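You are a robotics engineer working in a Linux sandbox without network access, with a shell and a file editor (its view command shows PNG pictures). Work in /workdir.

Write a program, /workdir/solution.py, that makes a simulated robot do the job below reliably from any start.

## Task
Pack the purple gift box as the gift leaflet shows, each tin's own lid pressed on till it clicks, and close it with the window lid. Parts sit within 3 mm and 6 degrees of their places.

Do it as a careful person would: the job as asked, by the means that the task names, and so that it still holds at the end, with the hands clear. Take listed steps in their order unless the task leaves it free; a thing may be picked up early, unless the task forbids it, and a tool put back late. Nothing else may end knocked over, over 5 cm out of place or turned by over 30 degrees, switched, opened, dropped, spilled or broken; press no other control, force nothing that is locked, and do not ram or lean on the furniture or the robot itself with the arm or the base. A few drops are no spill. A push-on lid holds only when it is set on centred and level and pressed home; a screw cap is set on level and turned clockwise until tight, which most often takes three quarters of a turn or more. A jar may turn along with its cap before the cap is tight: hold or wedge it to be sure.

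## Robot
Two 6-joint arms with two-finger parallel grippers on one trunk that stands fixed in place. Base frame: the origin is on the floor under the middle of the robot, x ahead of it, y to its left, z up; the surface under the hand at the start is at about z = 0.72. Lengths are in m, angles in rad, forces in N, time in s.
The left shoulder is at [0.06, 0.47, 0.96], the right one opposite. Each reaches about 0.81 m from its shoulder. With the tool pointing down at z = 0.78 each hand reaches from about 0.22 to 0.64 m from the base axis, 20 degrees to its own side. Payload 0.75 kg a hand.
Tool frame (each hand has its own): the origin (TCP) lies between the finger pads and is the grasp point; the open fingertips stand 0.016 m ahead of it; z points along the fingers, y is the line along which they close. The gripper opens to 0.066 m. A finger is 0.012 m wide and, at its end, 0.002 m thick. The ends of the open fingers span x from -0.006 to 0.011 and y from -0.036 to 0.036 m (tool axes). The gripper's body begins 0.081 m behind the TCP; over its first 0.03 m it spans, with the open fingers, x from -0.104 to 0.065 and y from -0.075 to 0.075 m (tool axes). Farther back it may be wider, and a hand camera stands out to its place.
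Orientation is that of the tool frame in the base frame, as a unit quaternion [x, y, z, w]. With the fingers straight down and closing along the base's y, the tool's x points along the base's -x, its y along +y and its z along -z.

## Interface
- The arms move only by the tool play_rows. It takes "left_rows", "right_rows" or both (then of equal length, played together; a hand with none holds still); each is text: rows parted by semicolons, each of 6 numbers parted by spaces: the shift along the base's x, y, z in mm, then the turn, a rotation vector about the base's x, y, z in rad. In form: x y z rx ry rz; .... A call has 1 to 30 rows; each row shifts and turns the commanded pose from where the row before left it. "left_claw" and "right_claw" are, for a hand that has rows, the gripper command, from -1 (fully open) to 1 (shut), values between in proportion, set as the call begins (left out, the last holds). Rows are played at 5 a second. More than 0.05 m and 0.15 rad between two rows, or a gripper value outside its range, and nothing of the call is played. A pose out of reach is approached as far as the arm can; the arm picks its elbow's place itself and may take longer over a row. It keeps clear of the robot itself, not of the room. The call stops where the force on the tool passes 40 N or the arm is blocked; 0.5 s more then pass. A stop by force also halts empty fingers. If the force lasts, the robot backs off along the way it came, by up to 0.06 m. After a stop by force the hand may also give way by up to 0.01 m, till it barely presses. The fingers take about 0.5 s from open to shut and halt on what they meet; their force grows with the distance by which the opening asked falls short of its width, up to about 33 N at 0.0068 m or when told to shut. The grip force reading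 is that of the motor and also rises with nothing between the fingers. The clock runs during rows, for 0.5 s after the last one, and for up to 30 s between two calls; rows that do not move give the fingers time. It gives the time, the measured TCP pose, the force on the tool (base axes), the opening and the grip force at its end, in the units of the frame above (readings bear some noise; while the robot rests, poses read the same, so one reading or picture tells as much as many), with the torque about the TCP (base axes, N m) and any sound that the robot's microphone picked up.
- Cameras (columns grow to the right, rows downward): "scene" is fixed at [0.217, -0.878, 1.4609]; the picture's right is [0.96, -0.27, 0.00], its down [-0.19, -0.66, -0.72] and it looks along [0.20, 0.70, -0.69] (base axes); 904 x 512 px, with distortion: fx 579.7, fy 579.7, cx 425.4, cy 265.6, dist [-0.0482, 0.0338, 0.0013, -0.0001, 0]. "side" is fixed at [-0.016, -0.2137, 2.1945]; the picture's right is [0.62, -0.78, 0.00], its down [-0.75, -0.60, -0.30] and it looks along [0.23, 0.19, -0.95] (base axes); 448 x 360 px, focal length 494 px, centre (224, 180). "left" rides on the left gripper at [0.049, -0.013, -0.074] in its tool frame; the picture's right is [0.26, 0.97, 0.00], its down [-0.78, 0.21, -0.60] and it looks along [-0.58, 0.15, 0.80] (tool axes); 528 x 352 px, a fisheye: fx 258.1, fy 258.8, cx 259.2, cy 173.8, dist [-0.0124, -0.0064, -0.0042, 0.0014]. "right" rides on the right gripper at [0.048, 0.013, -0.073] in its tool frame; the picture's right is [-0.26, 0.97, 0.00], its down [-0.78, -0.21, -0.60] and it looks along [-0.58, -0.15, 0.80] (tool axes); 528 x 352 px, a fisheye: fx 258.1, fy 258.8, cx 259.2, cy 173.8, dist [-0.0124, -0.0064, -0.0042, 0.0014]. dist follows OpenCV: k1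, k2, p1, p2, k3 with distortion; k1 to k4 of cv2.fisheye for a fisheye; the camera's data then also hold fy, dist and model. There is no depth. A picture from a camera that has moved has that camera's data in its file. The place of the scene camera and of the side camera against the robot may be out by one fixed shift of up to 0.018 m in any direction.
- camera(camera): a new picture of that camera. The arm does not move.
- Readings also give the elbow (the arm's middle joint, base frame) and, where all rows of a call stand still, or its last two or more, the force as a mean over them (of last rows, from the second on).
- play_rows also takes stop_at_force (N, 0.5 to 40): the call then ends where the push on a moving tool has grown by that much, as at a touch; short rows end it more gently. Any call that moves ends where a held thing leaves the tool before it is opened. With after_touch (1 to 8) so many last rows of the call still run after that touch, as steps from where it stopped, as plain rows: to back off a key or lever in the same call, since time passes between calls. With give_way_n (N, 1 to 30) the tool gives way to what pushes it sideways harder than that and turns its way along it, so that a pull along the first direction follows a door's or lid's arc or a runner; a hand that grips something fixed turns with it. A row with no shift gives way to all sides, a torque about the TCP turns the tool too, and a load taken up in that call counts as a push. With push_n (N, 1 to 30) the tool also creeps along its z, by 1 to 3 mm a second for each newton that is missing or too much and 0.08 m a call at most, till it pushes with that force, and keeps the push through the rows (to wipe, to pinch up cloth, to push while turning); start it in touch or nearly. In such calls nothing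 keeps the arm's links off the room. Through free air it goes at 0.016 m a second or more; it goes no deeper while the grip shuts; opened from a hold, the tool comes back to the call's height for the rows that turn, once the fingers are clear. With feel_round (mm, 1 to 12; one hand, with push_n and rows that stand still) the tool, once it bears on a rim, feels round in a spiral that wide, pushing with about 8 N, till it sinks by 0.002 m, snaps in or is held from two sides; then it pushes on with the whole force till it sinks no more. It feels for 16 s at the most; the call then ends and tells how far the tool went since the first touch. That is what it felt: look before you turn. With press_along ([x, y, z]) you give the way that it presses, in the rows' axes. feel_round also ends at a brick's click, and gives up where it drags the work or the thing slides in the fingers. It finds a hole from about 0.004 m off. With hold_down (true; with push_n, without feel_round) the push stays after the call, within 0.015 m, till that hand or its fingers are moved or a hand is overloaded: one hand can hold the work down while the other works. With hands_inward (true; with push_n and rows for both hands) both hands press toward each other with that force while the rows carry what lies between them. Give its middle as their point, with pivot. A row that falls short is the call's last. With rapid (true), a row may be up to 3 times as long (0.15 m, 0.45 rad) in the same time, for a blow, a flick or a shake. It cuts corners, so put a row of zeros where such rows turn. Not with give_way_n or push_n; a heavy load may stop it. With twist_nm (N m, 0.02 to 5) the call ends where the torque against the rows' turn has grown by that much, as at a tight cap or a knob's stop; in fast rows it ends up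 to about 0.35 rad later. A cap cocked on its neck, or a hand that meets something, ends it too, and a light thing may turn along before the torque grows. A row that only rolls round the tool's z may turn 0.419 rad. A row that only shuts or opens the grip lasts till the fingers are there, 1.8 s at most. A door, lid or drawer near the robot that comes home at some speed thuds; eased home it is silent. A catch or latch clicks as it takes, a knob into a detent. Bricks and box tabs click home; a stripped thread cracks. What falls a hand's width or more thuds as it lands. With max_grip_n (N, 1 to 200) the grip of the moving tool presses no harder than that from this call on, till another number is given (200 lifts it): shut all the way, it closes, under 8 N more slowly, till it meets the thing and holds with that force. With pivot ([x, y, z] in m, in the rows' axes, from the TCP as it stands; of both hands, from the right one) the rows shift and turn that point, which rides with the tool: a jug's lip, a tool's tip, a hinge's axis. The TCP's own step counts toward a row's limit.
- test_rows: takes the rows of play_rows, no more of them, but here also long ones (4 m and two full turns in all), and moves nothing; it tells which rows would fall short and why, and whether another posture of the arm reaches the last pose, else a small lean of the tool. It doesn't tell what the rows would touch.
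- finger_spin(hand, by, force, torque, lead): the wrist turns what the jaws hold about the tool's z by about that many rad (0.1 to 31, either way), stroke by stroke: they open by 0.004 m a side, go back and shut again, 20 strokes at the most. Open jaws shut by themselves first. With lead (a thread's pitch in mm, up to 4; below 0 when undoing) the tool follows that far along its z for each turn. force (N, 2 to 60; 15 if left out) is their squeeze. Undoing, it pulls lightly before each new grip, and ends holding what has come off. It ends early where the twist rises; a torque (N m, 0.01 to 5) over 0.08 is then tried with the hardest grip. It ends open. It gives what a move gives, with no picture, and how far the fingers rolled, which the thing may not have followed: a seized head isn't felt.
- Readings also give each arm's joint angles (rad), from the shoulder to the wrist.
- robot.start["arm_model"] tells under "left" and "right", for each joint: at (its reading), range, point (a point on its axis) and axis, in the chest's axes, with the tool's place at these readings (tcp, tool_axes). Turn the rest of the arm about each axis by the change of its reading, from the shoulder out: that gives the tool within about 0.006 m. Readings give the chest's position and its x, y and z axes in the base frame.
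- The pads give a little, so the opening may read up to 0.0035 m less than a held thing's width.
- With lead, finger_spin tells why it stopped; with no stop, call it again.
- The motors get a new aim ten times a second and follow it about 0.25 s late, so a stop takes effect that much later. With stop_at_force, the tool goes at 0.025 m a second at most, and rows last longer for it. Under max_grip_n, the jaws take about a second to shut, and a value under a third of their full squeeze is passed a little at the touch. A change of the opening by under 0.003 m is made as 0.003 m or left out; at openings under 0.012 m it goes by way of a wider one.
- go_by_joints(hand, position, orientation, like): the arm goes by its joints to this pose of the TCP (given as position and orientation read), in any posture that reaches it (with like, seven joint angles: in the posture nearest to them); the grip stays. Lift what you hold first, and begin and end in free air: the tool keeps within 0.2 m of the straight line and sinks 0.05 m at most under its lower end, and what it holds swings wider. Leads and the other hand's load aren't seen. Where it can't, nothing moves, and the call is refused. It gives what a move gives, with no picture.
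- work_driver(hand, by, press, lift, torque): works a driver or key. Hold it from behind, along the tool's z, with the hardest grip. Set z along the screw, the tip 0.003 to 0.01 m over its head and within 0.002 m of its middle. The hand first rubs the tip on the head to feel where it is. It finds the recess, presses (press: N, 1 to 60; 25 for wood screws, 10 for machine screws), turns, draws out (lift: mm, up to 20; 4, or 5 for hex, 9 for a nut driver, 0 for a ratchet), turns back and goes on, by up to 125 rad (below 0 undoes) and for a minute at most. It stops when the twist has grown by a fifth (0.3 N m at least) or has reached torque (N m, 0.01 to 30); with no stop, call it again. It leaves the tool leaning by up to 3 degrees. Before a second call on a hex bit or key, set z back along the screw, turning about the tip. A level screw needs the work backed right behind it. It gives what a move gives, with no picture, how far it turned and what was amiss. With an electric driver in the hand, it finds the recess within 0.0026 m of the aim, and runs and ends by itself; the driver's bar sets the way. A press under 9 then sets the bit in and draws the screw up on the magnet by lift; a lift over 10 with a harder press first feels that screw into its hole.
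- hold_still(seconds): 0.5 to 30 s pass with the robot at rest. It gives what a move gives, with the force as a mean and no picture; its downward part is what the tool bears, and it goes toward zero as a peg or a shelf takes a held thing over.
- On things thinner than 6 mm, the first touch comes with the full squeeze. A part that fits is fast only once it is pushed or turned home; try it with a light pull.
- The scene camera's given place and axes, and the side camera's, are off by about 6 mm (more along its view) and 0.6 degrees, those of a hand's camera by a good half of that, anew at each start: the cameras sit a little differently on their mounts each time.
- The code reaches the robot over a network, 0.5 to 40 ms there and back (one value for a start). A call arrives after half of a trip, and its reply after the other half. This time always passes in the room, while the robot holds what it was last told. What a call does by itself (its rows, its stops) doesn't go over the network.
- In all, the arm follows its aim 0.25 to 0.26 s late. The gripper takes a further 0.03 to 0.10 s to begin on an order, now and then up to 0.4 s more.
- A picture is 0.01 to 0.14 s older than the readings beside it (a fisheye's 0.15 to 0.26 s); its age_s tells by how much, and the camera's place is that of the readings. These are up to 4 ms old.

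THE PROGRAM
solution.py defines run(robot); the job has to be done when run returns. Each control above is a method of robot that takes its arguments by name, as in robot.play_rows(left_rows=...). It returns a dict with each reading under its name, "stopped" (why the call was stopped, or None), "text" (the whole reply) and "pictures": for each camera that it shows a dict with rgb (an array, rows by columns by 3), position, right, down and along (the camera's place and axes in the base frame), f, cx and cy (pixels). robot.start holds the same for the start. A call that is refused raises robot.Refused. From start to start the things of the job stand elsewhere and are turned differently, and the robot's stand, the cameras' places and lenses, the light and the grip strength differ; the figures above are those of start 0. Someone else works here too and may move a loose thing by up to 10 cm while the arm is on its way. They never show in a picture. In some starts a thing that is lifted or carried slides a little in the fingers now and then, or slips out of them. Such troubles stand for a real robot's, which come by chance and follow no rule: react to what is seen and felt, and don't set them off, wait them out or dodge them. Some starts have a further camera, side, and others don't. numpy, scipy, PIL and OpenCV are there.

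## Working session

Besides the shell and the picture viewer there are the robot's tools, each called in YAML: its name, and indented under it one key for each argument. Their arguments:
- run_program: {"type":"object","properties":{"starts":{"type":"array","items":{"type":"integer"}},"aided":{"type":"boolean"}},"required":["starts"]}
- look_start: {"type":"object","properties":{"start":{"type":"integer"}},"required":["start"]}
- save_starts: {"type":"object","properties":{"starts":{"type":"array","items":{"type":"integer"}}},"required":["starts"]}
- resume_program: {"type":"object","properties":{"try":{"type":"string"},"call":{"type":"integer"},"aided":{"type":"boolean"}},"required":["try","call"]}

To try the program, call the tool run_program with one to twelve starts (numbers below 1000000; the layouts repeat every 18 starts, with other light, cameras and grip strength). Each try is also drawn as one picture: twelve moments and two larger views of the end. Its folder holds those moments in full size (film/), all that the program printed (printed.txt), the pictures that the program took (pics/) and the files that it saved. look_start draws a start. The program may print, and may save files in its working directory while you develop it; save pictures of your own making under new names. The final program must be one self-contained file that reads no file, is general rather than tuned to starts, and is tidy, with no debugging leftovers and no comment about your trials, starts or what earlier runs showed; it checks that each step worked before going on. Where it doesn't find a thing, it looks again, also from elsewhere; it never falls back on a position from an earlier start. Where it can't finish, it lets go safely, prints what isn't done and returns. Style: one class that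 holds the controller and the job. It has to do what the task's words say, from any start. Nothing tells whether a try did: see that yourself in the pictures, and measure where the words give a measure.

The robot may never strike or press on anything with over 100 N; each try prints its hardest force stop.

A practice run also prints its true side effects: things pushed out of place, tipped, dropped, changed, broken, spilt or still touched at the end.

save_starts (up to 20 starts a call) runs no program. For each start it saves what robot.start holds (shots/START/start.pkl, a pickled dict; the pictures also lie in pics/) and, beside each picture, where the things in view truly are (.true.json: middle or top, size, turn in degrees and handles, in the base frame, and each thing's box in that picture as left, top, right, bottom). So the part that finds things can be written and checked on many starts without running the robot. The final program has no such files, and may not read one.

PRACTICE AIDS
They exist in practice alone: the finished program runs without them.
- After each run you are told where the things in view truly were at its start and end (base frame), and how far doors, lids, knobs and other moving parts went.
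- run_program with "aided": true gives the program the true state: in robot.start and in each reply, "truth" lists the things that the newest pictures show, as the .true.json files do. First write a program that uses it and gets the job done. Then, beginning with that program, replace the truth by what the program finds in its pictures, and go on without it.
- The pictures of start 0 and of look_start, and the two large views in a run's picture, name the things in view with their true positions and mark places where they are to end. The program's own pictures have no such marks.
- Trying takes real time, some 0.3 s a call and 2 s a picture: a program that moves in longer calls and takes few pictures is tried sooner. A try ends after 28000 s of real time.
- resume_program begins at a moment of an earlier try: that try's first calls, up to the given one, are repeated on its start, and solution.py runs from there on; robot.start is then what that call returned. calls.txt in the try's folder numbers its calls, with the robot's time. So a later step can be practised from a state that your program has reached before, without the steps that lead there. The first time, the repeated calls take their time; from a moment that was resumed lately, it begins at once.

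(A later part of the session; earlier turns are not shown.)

```bash
cd /workdir && cat src/g_handle.py src/h_cover.py
```

```text
    # ---------------------------------------------------------------- handling the parts

    def lose(self, part, spot):
        """Forgets a part's pose, so that it is looked for about the spot."""
        part.update(pose=None, seat=None, last=np.array(spot[:3]))

    def take(self, hand, part, yaw, lean):
        """Looks at a part from close by, grips it and lifts it."""
        shape = part["shape"]
        above = shape.height - shape.tips
        self.use(hand)
        self.grip(hand, self.gape(shape), rows=1)
        for _ in range(3):
            grasp = self.grasp_pose(shape, part["pose"], yaw, lean)
            self.travel(hand, lifted(grasp, above + 0.02))
            pose, score = self.measure_part(self.look(hand), shape, part["pose"][:3, 3], 0.02)
            self.note("seen", difference(pose, part["pose"]) * 1000, "foot %.1f tilt %.2f score %.2f" % (
                (pose[2, 3] - TABLE) * 1000, tilt_of(pose), score))
            self.mark(shape, pose)
            if score < 0.28:
                self.lose(part, part["pose"][:3, 3])
                raise RuntimeError("the %s isn't where it was" % part["name"])
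            change, part["pose"] = difference(pose, part["pose"]), pose
            if np.linalg.norm(change[:2]) < 0.006 and np.linalg.norm(change[3:]) < 0.12:
                break
            yaw = self.best_grasp(hand, part, pose, lean, self.gape(shape))[1]
        grasp = self.grasp_pose(shape, pose, yaw, lean)
        part["tried"].append(yaw)
        self.travel(hand, lifted(grasp, above + 0.02)) if abs(difference(grasp, self.tool(hand))[5]) > 0.15 else None
        self.move(hand, lifted(grasp, above + 0.004), 0.01)
        self.move(hand, grasp, 0.005, learn=False)
        self.note("at grasp", difference(self.tool(hand), grasp) * 1000, self.reading[hand + "_force"])
        width = self.grip(hand, 0, shape.grip, 6)
        self.note("width %.1f" % (width * 1000))
        if not -0.008 < width - 2 * shape.radius < 0.003:
            self.lose(part, pose[:3, 3])
            raise RuntimeError("the fingers missed the %s" % part["name"])
        held = inverse(self.tool(hand)) @ pose
        held = frame(turn(np.cross(held[:3, 2], held[:3, 2] * [1, 0, 1])) @ held[:3, :3], held[:3, 3] * [1, 0, 1])
        self.load = dict(part=part, held=held)
        self.check_load(hand, 0.3)
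        self.move(hand, lifted(self.tool(hand), 0.02))

    def check_load(self, hand, slip=1.0):
        """Measures how the part sits in the fingers; gives the picture."""
        shape, view = self.load["part"]["shape"], self.look(hand)
        if view["opening"] < 2 * shape.radius - 0.008:
            raise RuntimeError("the %s has slipped out" % self.load["part"]["name"])
        held, score = self.measure_held(view, shape, self.load["held"], slip)
        self.note("  held", difference(held, self.load["held"]) * 1000, "%.2f" % score)
        self.mark(shape, view["tool"] @ held)
        self.load["held"] = held
        return view

    def bring(self, hand, target, height):
        """Carries the held part to a height over a target; gives the part's pose at the target."""
        part, held = self.load["part"], self.load["held"]
        cost, pose = self.plan_release(hand, part, held, target)
        self.note("release %.2f" % cost)
        if cost > 2.5:
            raise RuntimeError("the %s can't be brought to its place in this grasp" % part["name"])
        tool = pose @ inverse(held)
        self.travel(hand, lifted(tool, height), tool[2, 3] - pose[2, 3] + 0.005)
        return pose

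    def let_go(self, hand, pose):
        part, self.load = self.load["part"], None
        part["pose"] = pose
        self.grip(hand, 2 * part["shape"].radius + 0.005, rows=4)
        self.move(hand, self.drawn_in(hand, lifted(self.tool(hand), part["shape"].height - part["shape"].tips + 0.03)))

    def set_down(self, hand, spot):
        """Puts the held part on a free spot."""
        pose = self.bring(hand, spot, 0.018)
        self.check_load(hand)
        self.move(hand, lifted(pose @ inverse(self.load["held"]), 0.004), 0.005)
        self.sink(hand, 0.015)
        self.let_go(hand, spot)

    def hover(self, hand, seat, height):
        """Holds the part over its seat and measures both it and the box; gives the tool's pose for seating it."""
        for _ in range(4):
            pose = self.bring(hand, self.box @ seat, height)
            view = self.check_load(hand)
            box = self.refit_box(view)
            if box is None:
                self.revisit_box(hand)
                continue
            goal = frame(pose[:3, :3], (box @ seat)[:3, 3]) @ inverse(self.load["held"])
            change = difference(lifted(goal, height), view["tool"])
            if np.linalg.norm(change[:2]) < 0.008 and np.linalg.norm(change[3:]) < 0.1:
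                return goal
        raise RuntimeError("the %s can't be held steady over its place" % self.load["part"]["name"])

    def insert(self, hand):
        """Lowers the held part into its seat, lets go and makes sure that it sits."""
        part = self.load["part"]
        shape = part["shape"]
        seat, rim = self.seat_for(part)
        goal = self.hover(hand, seat, rim + 0.022)
        self.move(hand, lifted(goal, rim + 0.01), 0.004)
        self.note("  +10", difference(self.tool(hand), lifted(goal, rim + 0.01)) * 1000)
        self.move(hand, lifted(goal, rim - 0.001), 0.003, learn=False)
        self.note("  -1", difference(self.tool(hand), lifted(goal, rim - 0.001)) * 1000, self.reading[hand + "_force"])
        self.sink(hand, 0.014)
        self.note("  depth %.1f" % ((goal[2, 3] + rim - self.tool(hand)[2, 3]) * 1000))
        self.check_load(hand)
        self.let_go(hand, self.box @ seat)
        view = self.look(hand)
        part["seat"] = seat
        box = self.refit_box(view)
        offset = self.seat_error(view, part, self.box if box is None else box)
        if np.linalg.norm(offset) > 0.0025:
            part["pose"], part["seat"] = self.box @ seat @ flat(*offset / 2, 0.003), None
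            raise RuntimeError("the %s doesn't sit in its place" % part["name"])
        part["seat"] = seat @ flat(*np.clip(offset / 2, -0.0005, 0.0005), 0)
        self.move_box(self.box)

    def seat_error(self, view, part, box):
        """How far the top of a packed part shows from where it should, in the box's frame."""
        shape, proper = part["shape"], box @ part["seat"]
        if shape is LID and not part.get("pressed"):
            proper = lifted(proper, 0.004)
        score, pose = self.match_part(view, shape, [proper], [0], 16)
        pose = self.fit_part(view, shape, pose, pose, firmness([0.01, 0.01, 0.0002, 0.002, 0.002, 0.001]))[0]
        offset = apply(inverse(proper), apply(pose, shape.height * UP))[:2]
        self.mark(shape, pose)
        self.note("SEAT", part["name"], offset * 1000, "%.2f" % score, self.really(part))
        return offset if score > 0.22 else np.array([0.01, 0.0])

    def press(self, part):
        """Presses a lid home with the shut fingers, till it clicks."""
        top = apply(part["pose"], LID.height * UP)
        obstacles, hull, options = self.obstacles(self.stack(part)), self.hull(0), []
        for hand in HANDS:
            for lean in LEANS:
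                axes = attitude(self.bearing(hand, top), lean)
                tool = frame(axes, top - TIP * axes[:, 2] + 0.006 * np.sin(abs(lean)) * UP)
                cost = self.hindrance(hand, tool, hull, obstacles) + abs(lean) + 0.3 * (hand != self.working)
                options.append((cost, len(options), hand, tool))
        cost, _, hand, tool = min(options)
        if cost > 2.5:
            raise RuntimeError("the %s is out of reach" % part["name"])
        self.use(hand)
        self.grip(hand, 0, rows=1)
        self.travel(hand, lifted(tool, 0.025))
        if self.refit_box(self.look(hand)) is None:
            raise RuntimeError("the box isn't where it was")
        tool = nudged(tool, np.r_[apply(part["pose"], LID.height * UP) - top, 0, 0, 0])
        self.move(hand, lifted(tool, 0.008), 0.005)
        lead = self.aim[hand] - self.joints(hand)
        aim, clicks, force = self.tool(hand), self.clicks, np.zeros(3)
        while self.clicks == clicks and np.linalg.norm(force) < 35 and aim[2, 3] > tool[2, 3] - 0.05:
            drift = difference(self.tool(hand), tool)[:2]
            aim = nudged(aim, np.r_[-0.4 * drift, -np.clip((37 - force[2]) / 5000, 0.001, 0.003), 0, 0, 0])
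            self.play(hand, [self.joints_for(hand, aim) + lead])
            force = np.array(self.reading[hand + "_force"])
            self.note("   press %.1f" % ((tool[2, 3] - aim[2, 3]) * 1000), difference(self.tool(hand), tool)[:3] * 1000, force)
        self.move(hand, lifted(tool, 0.04), 0.01)
        part["pressed"] = self.clicks > clicks
        if not part["pressed"]:
            part["seat"] = None
            raise RuntimeError("the %s didn't click" % part["name"])

    def station_box(self):
        """Slides the box by its wall to where the arms can do the next steps well."""
        for _ in range(2):
            goal = self.plan_station()
            if goal is None:
                return
            hand, pinch = self.plan_pinch(goal)
            self.use(hand)
            self.grip(hand, 0.016, rows=1)
            self.travel(hand, lifted(self.box @ pinch, 0.04))
            box = self.refit_box(self.look(hand))
            if box is None:
                raise RuntimeError("the box isn't where it was")
            self.move(hand, lifted(box @ pinch, 0.012), 0.01)
            self.move(hand, box @ pinch, 0.004, learn=False)
            self.note("pinch at", difference(self.tool(hand), box @ pinch) * 1000, self.reading[hand + "_force"])
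            self.grip(hand, 0, 25, 6)
            self.note("pinched", self.reading[hand + "_opening"])
            pinch, step = inverse(self.box) @ self.tool(hand), difference(goal, self.box)
            way = [lifted(nudged(self.box, step * share) @ pinch, 0.0015) for share in np.linspace(0.1, 1, 10)]
            self.follow(hand, [self.joints_for(hand, pose) for pose in way], 0.01, 1, learn=False)
            self.move_box(self.tool(hand) @ inverse(pinch))
            self.grip(hand, 0.016, rows=4)
            self.rise(hand, TABLE + 0.09)
            self.grip(hand, OPEN, rows=1)
            self.revisit_box(hand)
            self.note("dragged", difference(self.box, goal) * 1000)
    # ---------------------------------------------------------------- the window lid

    def fit_cover(self, view, guess, spread, reaches):
        """The window lid's pose in a picture, or None if it isn't near the guess."""
        pose, _, fitting, seen = self.fit_edges(view, self.cover_edges, guess, firmness(spread, guess[:3, :3]), reaches)
        self.note("  cover", fitting, seen, difference(pose, guess) * 1000)
        self.mark(None, pose)
        return pose if fitting >= max(20, 0.45 * seen) else None

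    def sight_cover(self, hand):
        """Measures the window lid from above, after looking about for it if it has moved."""
        for _ in range(3):
            self.use(hand)
            self.travel(hand, self.viewpoint(hand, self.cover[:3, 3], 0.22, leans=(-0.1, 0.05, 0.2, 0.35)))
            pose = self.fit_cover(self.look(hand), self.cover, [0.02, 0.02, 0.004, 0.04, 0.04, 0.1], (14, 10, 7, 5, 3, 2, 2))
            if pose is not None:
                self.cover = pose
                return
            self.search_cover(self.look_about(self.cover[:3, 3]))
        raise RuntimeError("the window lid is not to be seen")

    def plan_cover(self, hand, cover):
        """Cost, lean and sides of the best hold on the knot that takes the window lid from a pose onto the box."""
        closed, options = self.box @ flat(0, 0, FLANGE[2] + COVER[2]), []
        for lean in KNOT_LEANS:
            (taking, here), (leaving, there) = self.knot_cost(hand, cover, lean), self.knot_cost(hand, closed, lean)
            options.append((taking + leaving + lean, lean, here, there))
        return min(options)

    def pull_cover(self, hand):
        """Hooks the shut fingers behind the bow and draws the window lid within reach."""
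        away = self.cover[:3, 1] * [1, 1, 0]
        away *= np.sign(away @ (self.cover[:3, 3] - self.links[hand]["shoulder"]))
        options = []
        for length in np.arange(0.03, 0.14, 0.01):
            goal = nudged(self.cover, np.r_[-length * away, 0, 0, 0])
            outline = apply(goal, rectangle(*COVER[:2])[0])
            if beyond(self.box, FLANGE, outline).min() > 0.01 and self.ground_at(outline)[:, 1].min() > 0:
                options.append((self.plan_cover(hand, goal)[0] + 2 * length, length))
        cost, length = min(options, default=(9, 0))
        for lean in np.arange(0.2, 0.95, 0.05):
            axes = attitude(np.arctan2(away[1], away[0]), lean)
            hook = frame(axes, self.cover[:3, 3] + (0.019 + 0.012 * lean) * away + 0.011 * UP - TIP * axes[:, 2])
            if min(self.slack(hand, hook), self.slack(hand, lifted(hook, 0.04))) > 0.003:
                break
        self.note("pull", cost, length, lean, self.slack(hand, hook))
        if cost > 3 or self.slack(hand, hook) < 0:
            raise RuntimeError("the window lid is out of reach")
        self.grip(hand, 0, rows=1)
        self.travel(hand, lifted(hook, 0.035))
        self.move(hand, lifted(hook, 0.02), 0.008)
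        self.move(hand, hook, 0.005)
        self.look(hand)
        self.move(hand, nudged(hook, np.r_[-(length + 0.005) * away, 0, 0, 0]), 0.008, learn=False)
        self.look(hand)
        self.move(hand, nudged(self.tool(hand), np.r_[0.015 * away + 0.04 * UP, 0, 0, 0]))
        self.cover = nudged(self.cover, np.r_[-length * away, 0, 0, 0])
        self.grip(hand, OPEN, rows=1)

    def check_cover(self, hand):
        """Measures how the window lid sits in the fingers; gives the picture."""
        view = self.look(hand)
        if view["opening"] < RIBBON:
            raise RuntimeError("the window lid has slipped out")
        pose = self.fit_cover(view, view["tool"] @ self.load["held"], [0.003, 0.002, 0.002, 0.02, 0.04, 0.03], (8, 6, 4, 3, 2, 2))
        if pose is not None:
            self.load["held"] = inverse(view["tool"]) @ pose
        return view

    def take_cover(self, hand, grasp):
        self.grip(hand, 0.04, rows=1)
        self.travel(hand, lifted(self.cover @ grasp, 0.04))
        pose = self.fit_cover(self.look(hand), self.cover, [0.003, 0.003, 0.002, 0.01, 0.01, 0.02], (7, 5, 3, 2, 2))
        self.cover = self.cover if pose is None else pose
        self.move(hand, lifted(self.cover @ grasp, 0.02), 0.01)
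        self.move(hand, self.cover @ grasp, 0.004, learn=False)
        width = self.grip(hand, 0, 30, 6)
        self.note("knot", width, difference(self.tool(hand), self.cover @ grasp) * 1000)
        if abs(width - 2 * RIBBON) > 0.006:
            raise RuntimeError("the fingers missed the bow")
        self.load = dict(part=None, held=inverse(self.tool(hand)) @ self.cover)
        self.check_cover(hand)
        self.move(hand, self.drawn_in(hand, lifted(self.tool(hand), 0.06)), 0.01)
        self.check_cover(hand)

    def release_cover(self, hand):
        self.cover, self.load = self.tool(hand) @ self.load["held"], None
        self.grip(hand, 0.04, rows=4)
        self.move(hand, self.drawn_in(hand, lifted(self.tool(hand), 0.05)))

    def lower_cover(self, hand, seat):
        """Brings the held window lid over the box, clear of the leaflet, and lets it down over the walls."""
        tool = self.tool(hand)
        inward = min(0, self.box[0, 3] + 0.02 - (tool @ self.load["held"])[0, 3])
        if inward < -0.01 and self.slack(hand, nudged(tool, np.r_[inward, np.zeros(5)])) > 0:
            self.move(hand, nudged(tool, np.r_[inward, np.zeros(5)]), 0.02)
        box = self.box
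        for attempt in range(4):
            for height in (0.055, 0.028) if attempt == 0 else (0.028,):
                goal = lifted(box @ seat @ inverse(self.load["held"]), height)
                self.travel(hand, goal, -0.02) if height > 0.05 else self.move(hand, goal, 0.006)
                box = self.refit_box(self.check_cover(hand))
                box = self.box if box is None else box
            goal = box @ seat @ inverse(self.load["held"])
            self.move(hand, lifted(goal, 0.021), 0.003)
            self.move(hand, lifted(goal, 0.012), 0.003, learn=False)
            self.note("  at 12", difference(self.tool(hand), lifted(goal, 0.012)) * 1000)
            self.sink(hand, 0.02)
            self.check_cover(hand)
            error = difference(self.tool(hand) @ self.load["held"], box @ seat)
            self.note("  down", error * 1000)
            if error[2] < 0.005 and np.linalg.norm(error[3:5]) < 0.06:
                return

    def is_closed(self):
        """Whether the window lid, as last measured, sits level on the box's flange."""
        error = difference(self.cover, self.box @ flat(0, 0, FLANGE[2] + COVER[2]))
        turned = wrap(yaw_of(self.cover) - yaw_of(self.box), np.pi)
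        self.note("closed?", error[:3] * 1000, tilt_of(self.cover), turned)
        return np.linalg.norm(error[:2]) < 0.006 and error[2] < 0.004 and tilt_of(self.cover) < 0.035 and abs(turned) < 0.06

    def close(self):
        """Puts the window lid on the box."""
        for _ in range(5):
            hand = min(HANDS, key=lambda hand: self.distance(hand, self.cover[:3, 3]))
            self.use(hand)
            self.grip(hand, OPEN, rows=1)
            self.revisit_box(hand)
            self.sight_cover(hand)
            if self.is_closed():
                return
            if beyond(self.box, FLANGE, self.cover[:3, 3]) > 0.05:
                self.station_box()
            cost, lean, here, there = self.plan_cover(hand, self.cover)
            self.note("cover plan", cost, lean, here, there)
            self.use(hand)
            if cost > 2.5:
                self.pull_cover(hand)
                continue
            self.take_cover(hand, self.knot_grasp(here, lean))
            self.lower_cover(hand, flat(0, 0, FLANGE[2] + COVER[2], there - here))
            self.release_cover(hand)
        raise RuntimeError("the window lid doesn't sit on the box")
```

```bash
cd /workdir && cat src/i_job.py src/z_dev.py src/xx.py tmp/off.py tmp/ed.py tmp/show.py tmp/sumry.py; ls -la /workdir
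```

```text
    # ---------------------------------------------------------------- the job

    def survey(self):
        """Calibrates both arms on the box, and finds the parts, the window lid and the free ground."""
        views = []
        for hand in HANDS:
            self.rebase(hand, self.home(hand))
            self.look(hand)
        for hand in HANDS[::-1]:
            self.use(hand)
            self.find_box(hand) if self.box is None else self.revisit_box(hand)
            self.calibrate(hand)
            views += self.scan(hand)
        for view in views:
            view["tool"], view["pose"] = self.camera_pose(view)
        self.search_cover(views)
        if self.cover is None:
            raise RuntimeError("the window lid is not to be seen")
        self.map_ground(views)
        self.locate(views)
        self.find_missing()
        self.sort_metals(views)

    def find_missing(self):
        """Looks for the parts whose place isn't known: about where they were last, then all over the table."""
        for part in self.parts:
            if part["pose"] is None and "last" in part:
                self.locate(self.look_about(part["last"]), (*part["last"][:2], 0.18, 0.18))
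        for hand in sorted(HANDS, key=lambda hand: hand != self.working):
            if any(part["pose"] is None for part in self.parts):
                self.use(hand)
                self.locate(self.scan(hand))
        for part in self.parts:
            if part["pose"] is None:
                raise RuntimeError("the %s is not to be seen" % part["name"])

    def pack(self, part):
        """Brings one part to its place, by way of a free spot where one grasp won't do."""
        self.find_missing()
        alike = [other for other in self.parts if other["name"] == part["name"] and other["seat"] is None]
        if alike:
            nearest = min(alike, key=lambda other: np.linalg.norm((other["pose"] - self.box @ self.seat_for(part)[0])[:2, 3]))
            part["pose"], nearest["pose"] = nearest["pose"], part["pose"]
        for _ in range(4):
            if part["seat"] is None:
                self.review_station(part)
                hand, yaw, lean, spot = self.plan_part(part)
                self.take(hand, part, yaw, lean)
                self.insert(hand) if spot is None else self.set_down(hand, spot)
        if part["seat"] is None:
            raise RuntimeError("the %s can't be brought to the box" % part["name"])
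        if part["shape"] is LID:
            self.press(part)

    def review_station(self, part):
        """Thinks about the box's place again when the cups are done with or the box has been moved."""
        stage = part["shape"] in (CUP, REFILL)
        if self.station is None or self.station[0] != stage or np.linalg.norm((self.box - self.station[1])[:2, 3]) > 0.025:
            self.station_box()
            self.station = (stage, self.box)

    def recover(self):
        """After a mishap: gets the hand clear and empty, and finds the box again."""
        hand = self.working
        part, tool = self.load and self.load["part"], self.tool(hand)
        if self.load and self.reading[hand + "_opening"] < (2 * part["shape"].radius - 0.008 if part else RIBBON):
            if part:
                self.lose(part, tool[:3, 3])
            else:
                self.cover = flat(*tool[:2, 3], self.cover[2, 3], yaw_of(tool @ self.load["held"]))
            self.load = None
        if not self.load:
            self.grip(hand, self.reading[hand + "_opening"] + 0.008)
        self.rise(hand, max(tool[2, 3], self.skyline(hand, tool, tool) + (0.09 if self.load and not part else 0.06)))
        self.rebase(hand)
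        if self.load and part:
            spots = self.free_spots(part, [hand]) + [part["pose"]]
            self.set_down(hand, min(spots, key=lambda spot: self.plan_release(hand, part, self.load["held"], spot)[0]))
        elif self.load:
            goal = self.cover @ inverse(self.load["held"])
            self.travel(hand, lifted(goal, 0.05), -0.02)
            self.move(hand, lifted(goal, 0.006), 0.006)
            self.sink(hand, 0.02)
            self.release_cover(hand)
        self.grip(hand, OPEN, rows=1)
        self.revisit_box(hand)

    def persist(self, step, *arguments):
        """Does a step, recovering and trying again after mishaps."""
        for attempt in range(7):
            try:
                if attempt:
                    self.recover()
                return step(*arguments)
            except (RuntimeError, self.robot.Refused) as mishap:
                self.note("MISHAP", mishap)
                print("Trying again:", mishap)
                last = mishap
        raise RuntimeError(last)

    def work(self):
        try:
            self.survey()
            for part in self.parts:
                self.persist(self.pack, part)
            self.persist(self.close)
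            print("The box is packed and closed.")
        except (RuntimeError, self.robot.Refused) as mishap:
            left = [part["name"] for part in self.parts if part["seat"] is None]
            print("Stopped: %s. Not done: %s." % (mishap, ", ".join(left + ["window lid"])))
        if self.working is not None:
            self.use(None)

import pickle, time, traceback
np.set_printoptions(precision=1, suppress=True, linewidth=200)
class Dev(Packer):
    def __init__(s, robot):
        s.pics=[]; s.moves=[]; s.tag=''; s.truth=robot.start.get('truth'); s.lines=[]; s.t0=time.time()
        super().__init__(robot)
    def note(s,*a):
        s.lines.append('[%.0f] '%s.reading['clock']+' '.join(str(x) for x in a))
    def mark(s,shape,pose): s.pics[-1].setdefault('marks',[]).append((None if shape is None else shape.edges,pose))
    def really(s,part):
        if not s.truth or part['shape'] is LID: return ''
        key={'red':'cup','refill':'refill'}.get(part['name'].split()[0],part['name'].split()[0]); c=(s.box@part['seat'])[:2,3]
        T=[t for t in s.truth if key in t['name'] and np.linalg.norm(c-t['centre'][:2])<0.035]
        return [(t['foot_top_z'][0],t['tilt']) for t in T]
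    def look(s,camera):
        import sys
        rob=s.robot
        class W:
            def camera(_,camera):
                r=rob.camera(camera=camera); s.truth=r.get('truth'); return r
        s.robot=W()
        try: v=super().look(camera)
        finally: s.robot=rob
        f=sys._getframe(1); tag=f.f_code.co_name+'<'+f.f_back.f_code.co_name
        s.pics.append(dict({k:x for k,x in v.items() if k in('f','fy','cx','cy','dist','model','camera','pose','tool','joints','mount','opening')},jpg=cv2.imencode('.webp',v['rgb'],[cv2.IMWRITE_WEBP_QUALITY,101])[1],tag=tag,truth=s.truth,clock=s.reading['clock'],box=s.box,cover=s.cover,
            load=s.load and (s.load['part'] and s.load['part']['name'],s.load['held']),parts=[(p['pose'],p['seat']) for p in s.parts]))
        s.note('pic',len(s.pics)-1,camera,tag)
        return v
    def play(s,hand,aims,**o):
        q0=s.joints(hand)
        try: super().play(hand,aims,**o)
        finally:
            s.moves.append((hand,q0,aims[-1],s.joints(hand),{k:v for k,v in s.reading.items() if k not in('truth','pictures','text')},o))
            t=s.reading['text']
            if s.reading['stopped'] or not t.startswith('clock') or 'heard' in s.reading: s.note('!!',s.reading['stopped'],[l for l in t.split('\n') if not l.startswith(('left_','right_','chest','clock')) and 'joints allow' not in l])
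    def save(s):
        s.note('real %.0f'%(time.time()-s.t0))
        pickle.dump(dict(pics=s.pics,moves=s.moves,errors=s.errors,balance=s.balance,places=s.places,sightings=s.sightings,cov=s.covariance,links=s.links,ground=s.ground,scenery=s.scenery,start={k:v for k,v in s.robot.start.items() if k!='pictures'}),open('log.pkl','wb'))
        open('log.txt','w').write('\n'.join(s.lines)+'\n')
def run(robot):
    s=Dev(robot)
    try: job(s)
    except Exception: s.note(traceback.format_exc()); raise
    finally: s.save()
def job(s): s.work()
"""offline helper: load a run's log into a Packer"""
import pickle, glob, sys, numpy as np, cv2
sys.path.insert(0,'/workdir/tmp')
from sheet import sheet
src=''.join(open(f).read() for f in sorted(glob.glob('/workdir/src/[a-m]_*.py')))
exec(compile(src,'packer','exec'),globals())
np.set_printoptions(precision=2,suppress=True,linewidth=200)
class R: pass
def load(run):
    L=pickle.load(open(glob.glob(f'/workdir/runs/{run}/log.pkl')[0],'rb'))
    for p in L['pics']:
        if 'jpg' in p: p['rgb']=cv2.imdecode(p['jpg'],1)
    r=R(); r.start=L['start']; s=Packer(r); s.note=lambda *a:None
    s.errors={k:v.copy() for k,v in L['errors'].items()}
    s.balance=L.get('balance',{}); s.ground=L.get('ground'); s.scenery=L.get('scenery',s.scenery); s.mark=lambda *a:None
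    return s,L
def view(s,L,i,repose=True):
    v=dict(L['pics'][i])
    if repose and v['camera'] in HANDS: v['tool'],v['pose']=s.camera_pose(v)
    s.prepare(v); return v
def bgr(v): return np.ascontiguousarray(v['rgb'][...,::-1])
def draw(im,v,pts,col=(0,255,0),k=1,closed=True,dots=False):
    uv=(pixels(v,pts)+0.5)*k-0.5
    if dots:
        for p in uv: cv2.circle(im,tuple((p*16).astype(int)),16,col,-1,cv2.LINE_AA,4)
    else: cv2.polylines(im,[(uv*16).astype(np.int32)],closed,col,1,cv2.LINE_AA,4)

def restore(s,L,i):
    p=L['pics'][i]; s.box,s.cover=p['box'],p['cover']
    for q,(a,b) in zip(s.parts,p['parts']): q['pose'],q['seat']=a,b
    s.load=p['load'] and dict(part=p['load'][0] and [q for q in s.parts if q['name']==p['load'][0] and q['seat'] is None][0],held=p['load'][1])
    return view(s,L,i,False)
def sub(p,a,b):
    p='/workdir/src/'+p; t=open(p).read(); assert t.count(a)==1,(p,a,t.count(a)); open(p,'w').write(t.replace(a,b))
def cut(p,a,b,new):
    p='/workdir/src/'+p; t=open(p).read(); i=t.index(a); j=t.index(b,i) if b else len(t); open(p,'w').write(t[:i]+new+t[j:])
from off import *
ims=[]; labels=[]
for a in sys.argv[1:]:
    if '_' in a: L=pickle.load(open(glob.glob(f'/workdir/runs/{a.replace("_","_start")}/log.pkl')[0],'rb')); run=a; continue
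    p=L['pics'][int(a)]; p['rgb']=cv2.imdecode(p['jpg'],1); im=bgr(p)
    if p['rgb'].mean()<70: im=np.clip(im*(80/p['rgb'].mean()),0,255).astype(np.uint8)
    for sh,P in p.get('marks',[]):
        if sh is None: draw(im,p,apply(P,np.r_[rectangle(*COVER[:2])[0],rectangle(*COVER[:2],-COVER[2])[0]]),dots=True)
        else:
            for h,r,_ in sh: draw(im,p,apply(P,ring(24)*r+h*UP),dots=True)
    if im.shape[1]>528: im=cv2.resize(im,(528,299),interpolation=cv2.INTER_AREA)
    ims.append(im); labels.append('%s %s %s'%(run,a,p['tag']))
sheet(ims,'/workdir/tmp/a.png',min(3,len(ims)),labels=labels)
import sys,glob,re
for a in sys.argv[1:]:
  for f in sorted(glob.glob('/workdir/runs/%s/log.txt'%(a.replace('_','_start') if '_' in a else a+'_*'))):
    print('==',f.split('/')[-2]); row={}
    for l in open(f):
        t=l.split('] ',1)[-1].strip(); n=lambda s:[float(x) for x in re.findall(r'-?\d+\.?\d*(?:e-?\d+)?',s)]
        if t.startswith('plan'): row=dict(lean=t.split('lean ')[1].split()[0],hand='L' if 'left' in t else 'R',held=[])
        elif t.startswith('seen'): row['seen']='foot'+t.split('foot')[1].replace(' tilt ',' t').replace(' score ',' s')
        elif t.startswith('pic'): pic=t.split()[1]
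        elif t.startswith('held') and 'held' in row: v=n(t); row['held'].append('%.1f,%.1f,%.0f(%.1f)'%(v[0],v[2],v[4],v[6]))
        elif t.startswith('box'): row['box']='%d/%d'%tuple(n(t)[:2])
        elif t.startswith('-1 '): v=n(t); row['at']='%.1f,%.1f,%.1f'%tuple(v[1:4])
        elif t.startswith('depth'): row['depth']=t.split()[1]
        elif t.startswith('SEAT'): print(pic,row.get('hand'),row.get('lean'),row.get('seen'),'|',' '.join(row.get('held',[])),'| at',row.get('at'),'d',row.get('depth'),row.get('box'),re.sub(r'\s+',' ',t[5:]))
        elif t.startswith(('MISHAP','real','Trace')) or (t.startswith('!!') and 'snap' not in t): print(pic,t[:170])
total 140
drwxr-xr-x  9 agent agent  4096 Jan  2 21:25 .
drwxr-xr-x 22 root  root   4096 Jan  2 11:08 ..
drwxr-xr-x  2 agent agent  4096 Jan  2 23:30 __pycache__
-rwxr-xr-x  1 agent agent   116 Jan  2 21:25 build.sh
drwxr-xr-x  2 agent agent  4096 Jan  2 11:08 pics
drwxr-xr-x 40 agent agent  4096 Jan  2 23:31 runs
drwxr-xr-x 20 agent agent  4096 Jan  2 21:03 shots
-rw-r--r--  1 agent agent 95309 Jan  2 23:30 solution.py
drwxr-xr-x  2 agent agent  4096 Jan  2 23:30 src
drwxr-xr-x  3 agent agent  4096 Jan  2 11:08 start0
drwxr-xr-x  2 agent agent  4096 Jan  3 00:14 tmp
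```

```bash
cd /workdir && mkdir -p bak && cp -r src bak/src_ctx4 && tail -n 60 runs/018_start18/log.txt | cut -c1-200
```

```text
[827] sight right 0.15 0.23 42 247 [  4.6 -17.7  13.2   6.3 -22.5   8.9]
[829] pic 194 right find_box<revisit_box
[829] find 0.24 [750.  66.] -154.89153026159192
[830] pic 195 right find_box<revisit_box
[830] find 0.23 [ 747. -222.] -90.72025720693966
[832] pic 196 right find_box<revisit_box
[832] find 0.26 [ 747. -213.] -118.2222313732192
[835] pic 197 right find_box<revisit_box
[835] find 0.24 [747.  15.] -90.72025720693966
[838] pic 198 right find_box<revisit_box
[838] find 0.34 [324. -42.] -104.47124429007944
[840] pic 199 right sight_box<find_box
[840] sight right 0.045 0.25 32 236 [ 21.5  -8.   13.5 -50.6 -38.  -20.3]
[840] sight right 0.15 0.25 32 236 [ 21.5  -8.   13.5 -50.6 -38.  -20.3]
[840] MISHAP the gift box is not to be seen
[845] pic 200 right sight_box<revisit_box
[845] sight right 0.045 0.24 31 238 [ 28.4  -4.9   2.5  22.4 -78.5  30.7]
[845] sight right 0.15 0.24 31 238 [ 28.4  -4.9   2.5  22.4 -78.5  30.7]
[845] pic 201 scene find_box<revisit_box
[845] find 0.38 [342. -33.] -104.47124429007937
[847] pic 202 right sight_box<find_box
[847] sight right 0.045 0.25 48 268 [  5.3 -17.9  13.2  10.7 -29.   11.3]
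[847] sight right 0.15 0.25 48 268 [  5.3 -17.9  13.2  10.7 -29.   11.3]
[849] pic 203 right find_box<revisit_box
[849] find 0.24 [750.  66.] -154.89153026159178
[850] pic 204 right find_box<revisit_box
[850] find 0.23 [ 750. -222.] -90.72025720693954
[852] pic 205 right find_box<revisit_box
[852] find 0.26 [ 747. -213.] -118.22223137321907
[855] pic 206 right find_box<revisit_box
[855] find 0.24 [747.  18.] -90.72025720693954
[858] pic 207 right find_box<revisit_box
[858] find 0.35 [324. -39.] -104.47124429007931
[860] pic 208 right sight_box<find_box
[860] sight right 0.045 0.23 48 268 [ 22.5  -8.4  10.6 -26.8 -90.3  -0. ]
[860] sight right 0.15 0.23 48 268 [ 22.5  -8.4  10.6 -26.8 -90.3  -0. ]
[860] MISHAP the gift box is not to be seen
[865] pic 209 right sight_box<revisit_box
[865] sight right 0.045 0.24 34 244 [ 26.3 -14.6   4.5  97.3 -69.3  66.9]
[865] sight right 0.15 0.24 36 259 [   8.2    1.2   22.4 -111.9   35.8  909.8]
[865] pic 210 scene find_box<revisit_box
[865] find 0.38 [342. -33.] -104.47124429007924
[867] pic 211 right sight_box<find_box
[867] sight right 0.045 0.24 37 253 [  4.7 -18.1  10.2   6.1 -61.1  14. ]
[867] sight right 0.15 0.24 37 253 [  4.7 -18.1  10.2   6.1 -61.1  14. ]
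[869] pic 212 right find_box<revisit_box
[869] find 0.24 [750.  66.] -154.89153026159167
[870] pic 213 right find_box<revisit_box
[870] find 0.24 [ 750. -216.] -113.63856901217235
[872] pic 214 right find_box<revisit_box
[872] find 0.25 [ 744. -213.] -118.22223137321895
[875] pic 215 right find_box<revisit_box
[875] find 0.24 [747.  18.] -90.72025720693941
[878] pic 216 right find_box<revisit_box
[878] find 0.34 [321. -42.] -104.47124429007918
[880] pic 217 right sight_box<find_box
[880] sight right 0.045 0.26 35 244 [ 27.5  -3.6   8.9 -42.6 -80.4  -7.6]
[880] sight right 0.15 0.26 35 244 [ 27.5  -3.6   8.9 -42.6 -80.4  -7.6]
[880] MISHAP the gift box is not to be seen
[884] real 861
```

```bash
cd /workdir && grep -n "pic .*sight_box\|pic .*find_box" runs/018_start18/log.txt | sed -n 18,34p; python3 tmp/show.py 018_18 145 146 147 148 149 150
```

```text
64:[100] pic 31 left sight_box<calibrate
67:[103] pic 32 left sight_box<calibrate
70:[105] pic 33 left sight_box<calibrate
73:[110] pic 34 left sight_box<calibrate
115:[164] pic 48 left sight_box<revisit_box
541:[693] pic 147 left sight_box<revisit_box
569:[745] pic 155 right sight_box<revisit_box
572:[745] pic 156 scene find_box<revisit_box
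574:[747] pic 157 right sight_box<find_box
577:[749] pic 158 right find_box<revisit_box
579:[750] pic 159 right find_box<revisit_box
581:[752] pic 160 right find_box<revisit_box
583:[755] pic 161 right find_box<revisit_box
585:[758] pic 162 right find_box<revisit_box
587:[760] pic 163 right sight_box<find_box
591:[765] pic 164 right sight_box<revisit_box
594:[765] pic 165 scene find_box<revisit_box
```

View /workdir/tmp/a.png

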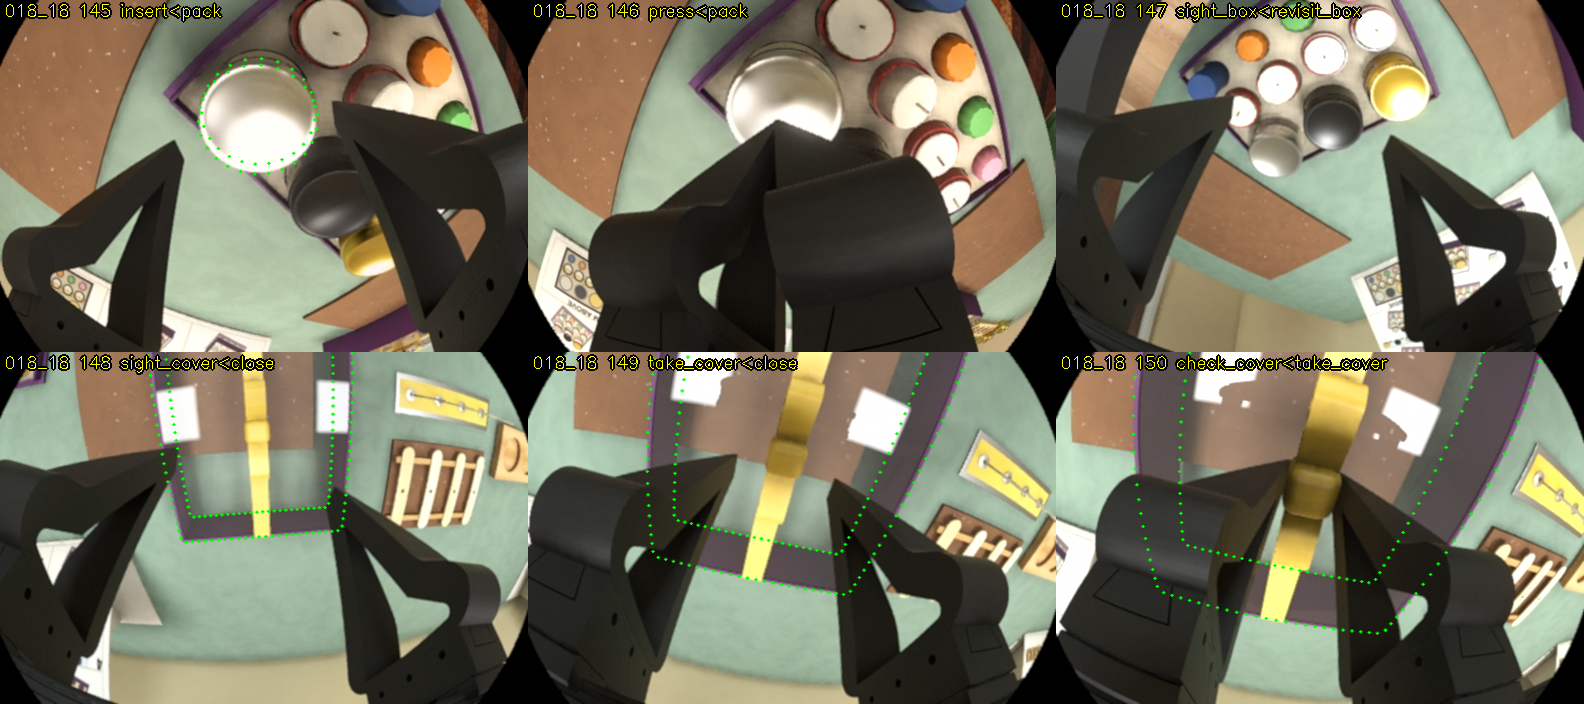

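```bash
cd /workdir && sed -n 538,575p runs/018_start18/log.txt | cut -c1-220; echo; grep -n "cover\|MISHAP\|knot" runs/018_start25/log.txt | cut -c1-200 | head -30; python3 tmp/show.py 018_18 151 152 153 154 155 157
```

```text
[679]    press 7.7 [1.9 1.  3.2] [-1.6 -3.6 19.3]
[679] !! None ['heard: snap']
[679]    press 10.7 [2.2 1.1 2.1] [-2.8 -5.2 23.5]
[693] pic 147 left sight_box<revisit_box
[693] sight left 0.045 0.27 161 218 [ -1.   -1.3   0.2 -20.4  -6.5   4.5]
[696] pic 148 left sight_cover<close
[696]   cover 70 91 [  2.8   1.7  -1.  -20.7  25.7   0.1]
[696] closed? [216.  355.4  -0.3] 0.03296544284910954 -1.3183641569621485
[696] cover plan 0.003774944166104293 0.0 0 0
[699] pic 149 left take_cover<close
[699]   cover 48 67 [ 1.1 -0.2 -2.   2.5  3.2  4.5]
[704] knot 0.0192 [ 1.8 -1.3 -0.2 -2.2 -3.3 -3.2]
[704] pic 150 left check_cover<take_cover
[704]   cover 33 37 [ 0.3 -1.9  0.6  5.8 -2.4 -3.6]
[707] pic 151 left check_cover<take_cover
[707]   cover 33 37 [  0.3  -0.   -0.2  -1.  -10.   -0.8]
[717] pic 152 left check_cover<lower_cover
[717]   cover 33 36 [-0.   0.4  0.2  2.5 -1.5  2.2]
[717]   box 51 151 [ 0.5  0.7  0.2 -0.3 -1.3 -5. ]
[719] pic 153 left check_cover<lower_cover
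[719]   cover 33 36 [ 0.1  0.2  0.1 -0.8  1.2 -2. ]
[719]   box 42 134 [ 0.7  0.9 -0.  -0.4 -0.   0.4]
[724]   at 12 [ 0.2  0.2 -0.9 -1.1 -3.5  6.4]
[725]    sink 3: 2.2 [1.9, -4.5, 2.8]
[726]    sink 6: 7.2 [-6.6, 10.9, 2.5]
[727]    sink 9: 9.4 [1.6, -4.8, 2.4]
[728]    sink 12: 11.8 [1.3, -4.7, 3.8]
[728]    sink 15: 12.4 [6.2, -14.6, 11.2]
[728] pic 154 left check_cover<lower_cover
[728]   cover 33 36 [-0.  -0.1 -0.1 -2.9 -7.2 -1.5]
[728]   down [ -0.3   0.2  -1.4  -3.  -11.2   7.3]
[745] pic 155 right sight_box<revisit_box
[745] sight right 0.045 0.23 36 234 [ 19.5   1.1   3.8 -98.5 -89.2 -30.7]
[745] sight right 0.15 0.23 25 250 [   9.4   -3.3   -1.7  -51.4   22.1 1036.3]
[745] pic 156 scene find_box<revisit_box
[745] find 0.38 [342. -33.] -104.47124429008001
[747] pic 157 right sight_box<find_box
[747] sight right 0.045 0.24 39 258 [  5.7 -15.5  13.7 -22.8  -6.  -12. ]

88:[127] cover 1.38
205:[305] MISHAP the red cup doesn't sit in its place
639:[928] MISHAP the black lid didn't click
708:[1004] MISHAP the silver lid didn't click
750:[1047] MISHAP the silver lid didn't click
787:[1101] pic 203 left sight_cover<close
788:[1101]   cover 87 111 [ 2.2  1.8 -0.2  1.1  2.2 -9.9]
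800:[1131] cover plan 6.62 0.62 0 3.141592653589793
802:[1146] pic 206 left pull_cover<close
803:[1150] pic 207 left pull_cover<close
806:[1160] pic 209 left sight_cover<close
807:[1160]   cover 88 108 [-2.9 -1.2 -0.4 -3.8  4.4 39.5]
810:[1160] cover plan 0.6130092288270625 0.52 3.141592653589793 3.141592653589793
811:[1166] pic 210 left take_cover<close
812:[1166]   cover 47 57 [ 1.4 -0.9 -1.1 -1.3 -0.7 -1.1]
813:[1171] knot 0.0191 [-0.4  0.8 -0.3 -7.   1.2  2.3]
814:[1171] pic 211 left check_cover<take_cover
815:[1171]   cover 27 30 [ -0.6   0.    0.8   2.3 -13.5   4.5]
816:[1174] pic 212 left check_cover<take_cover
817:[1174]   cover 28 31 [ 0.1  0.1  0.1 -3.9 -4.9 -0.5]
818:[1182] pic 213 left check_cover<lower_cover
819:[1182]   cover 26 30 [-0.2 -0.2 -0.  -7.6  1.8 -6.6]
821:[1184] pic 214 left check_cover<lower_cover
822:[1184]   cover 23 29 [  1.2  -0.5   0.7 -30.  -73.1   3. ]
826:[1190] pic 215 left check_cover<lower_cover
827:[1190]   cover 0 27 [0. 0. 0. 0. 0. 0.]
829:[1192] pic 216 left check_cover<lower_cover
830:[1192]   cover 0 27 [0. 0. 0. 0. 0. 0.]
834:[1198] pic 217 left check_cover<lower_cover
835:[1198]   cover 0 27 [0. 0. 0. 0. 0. 0.]
```

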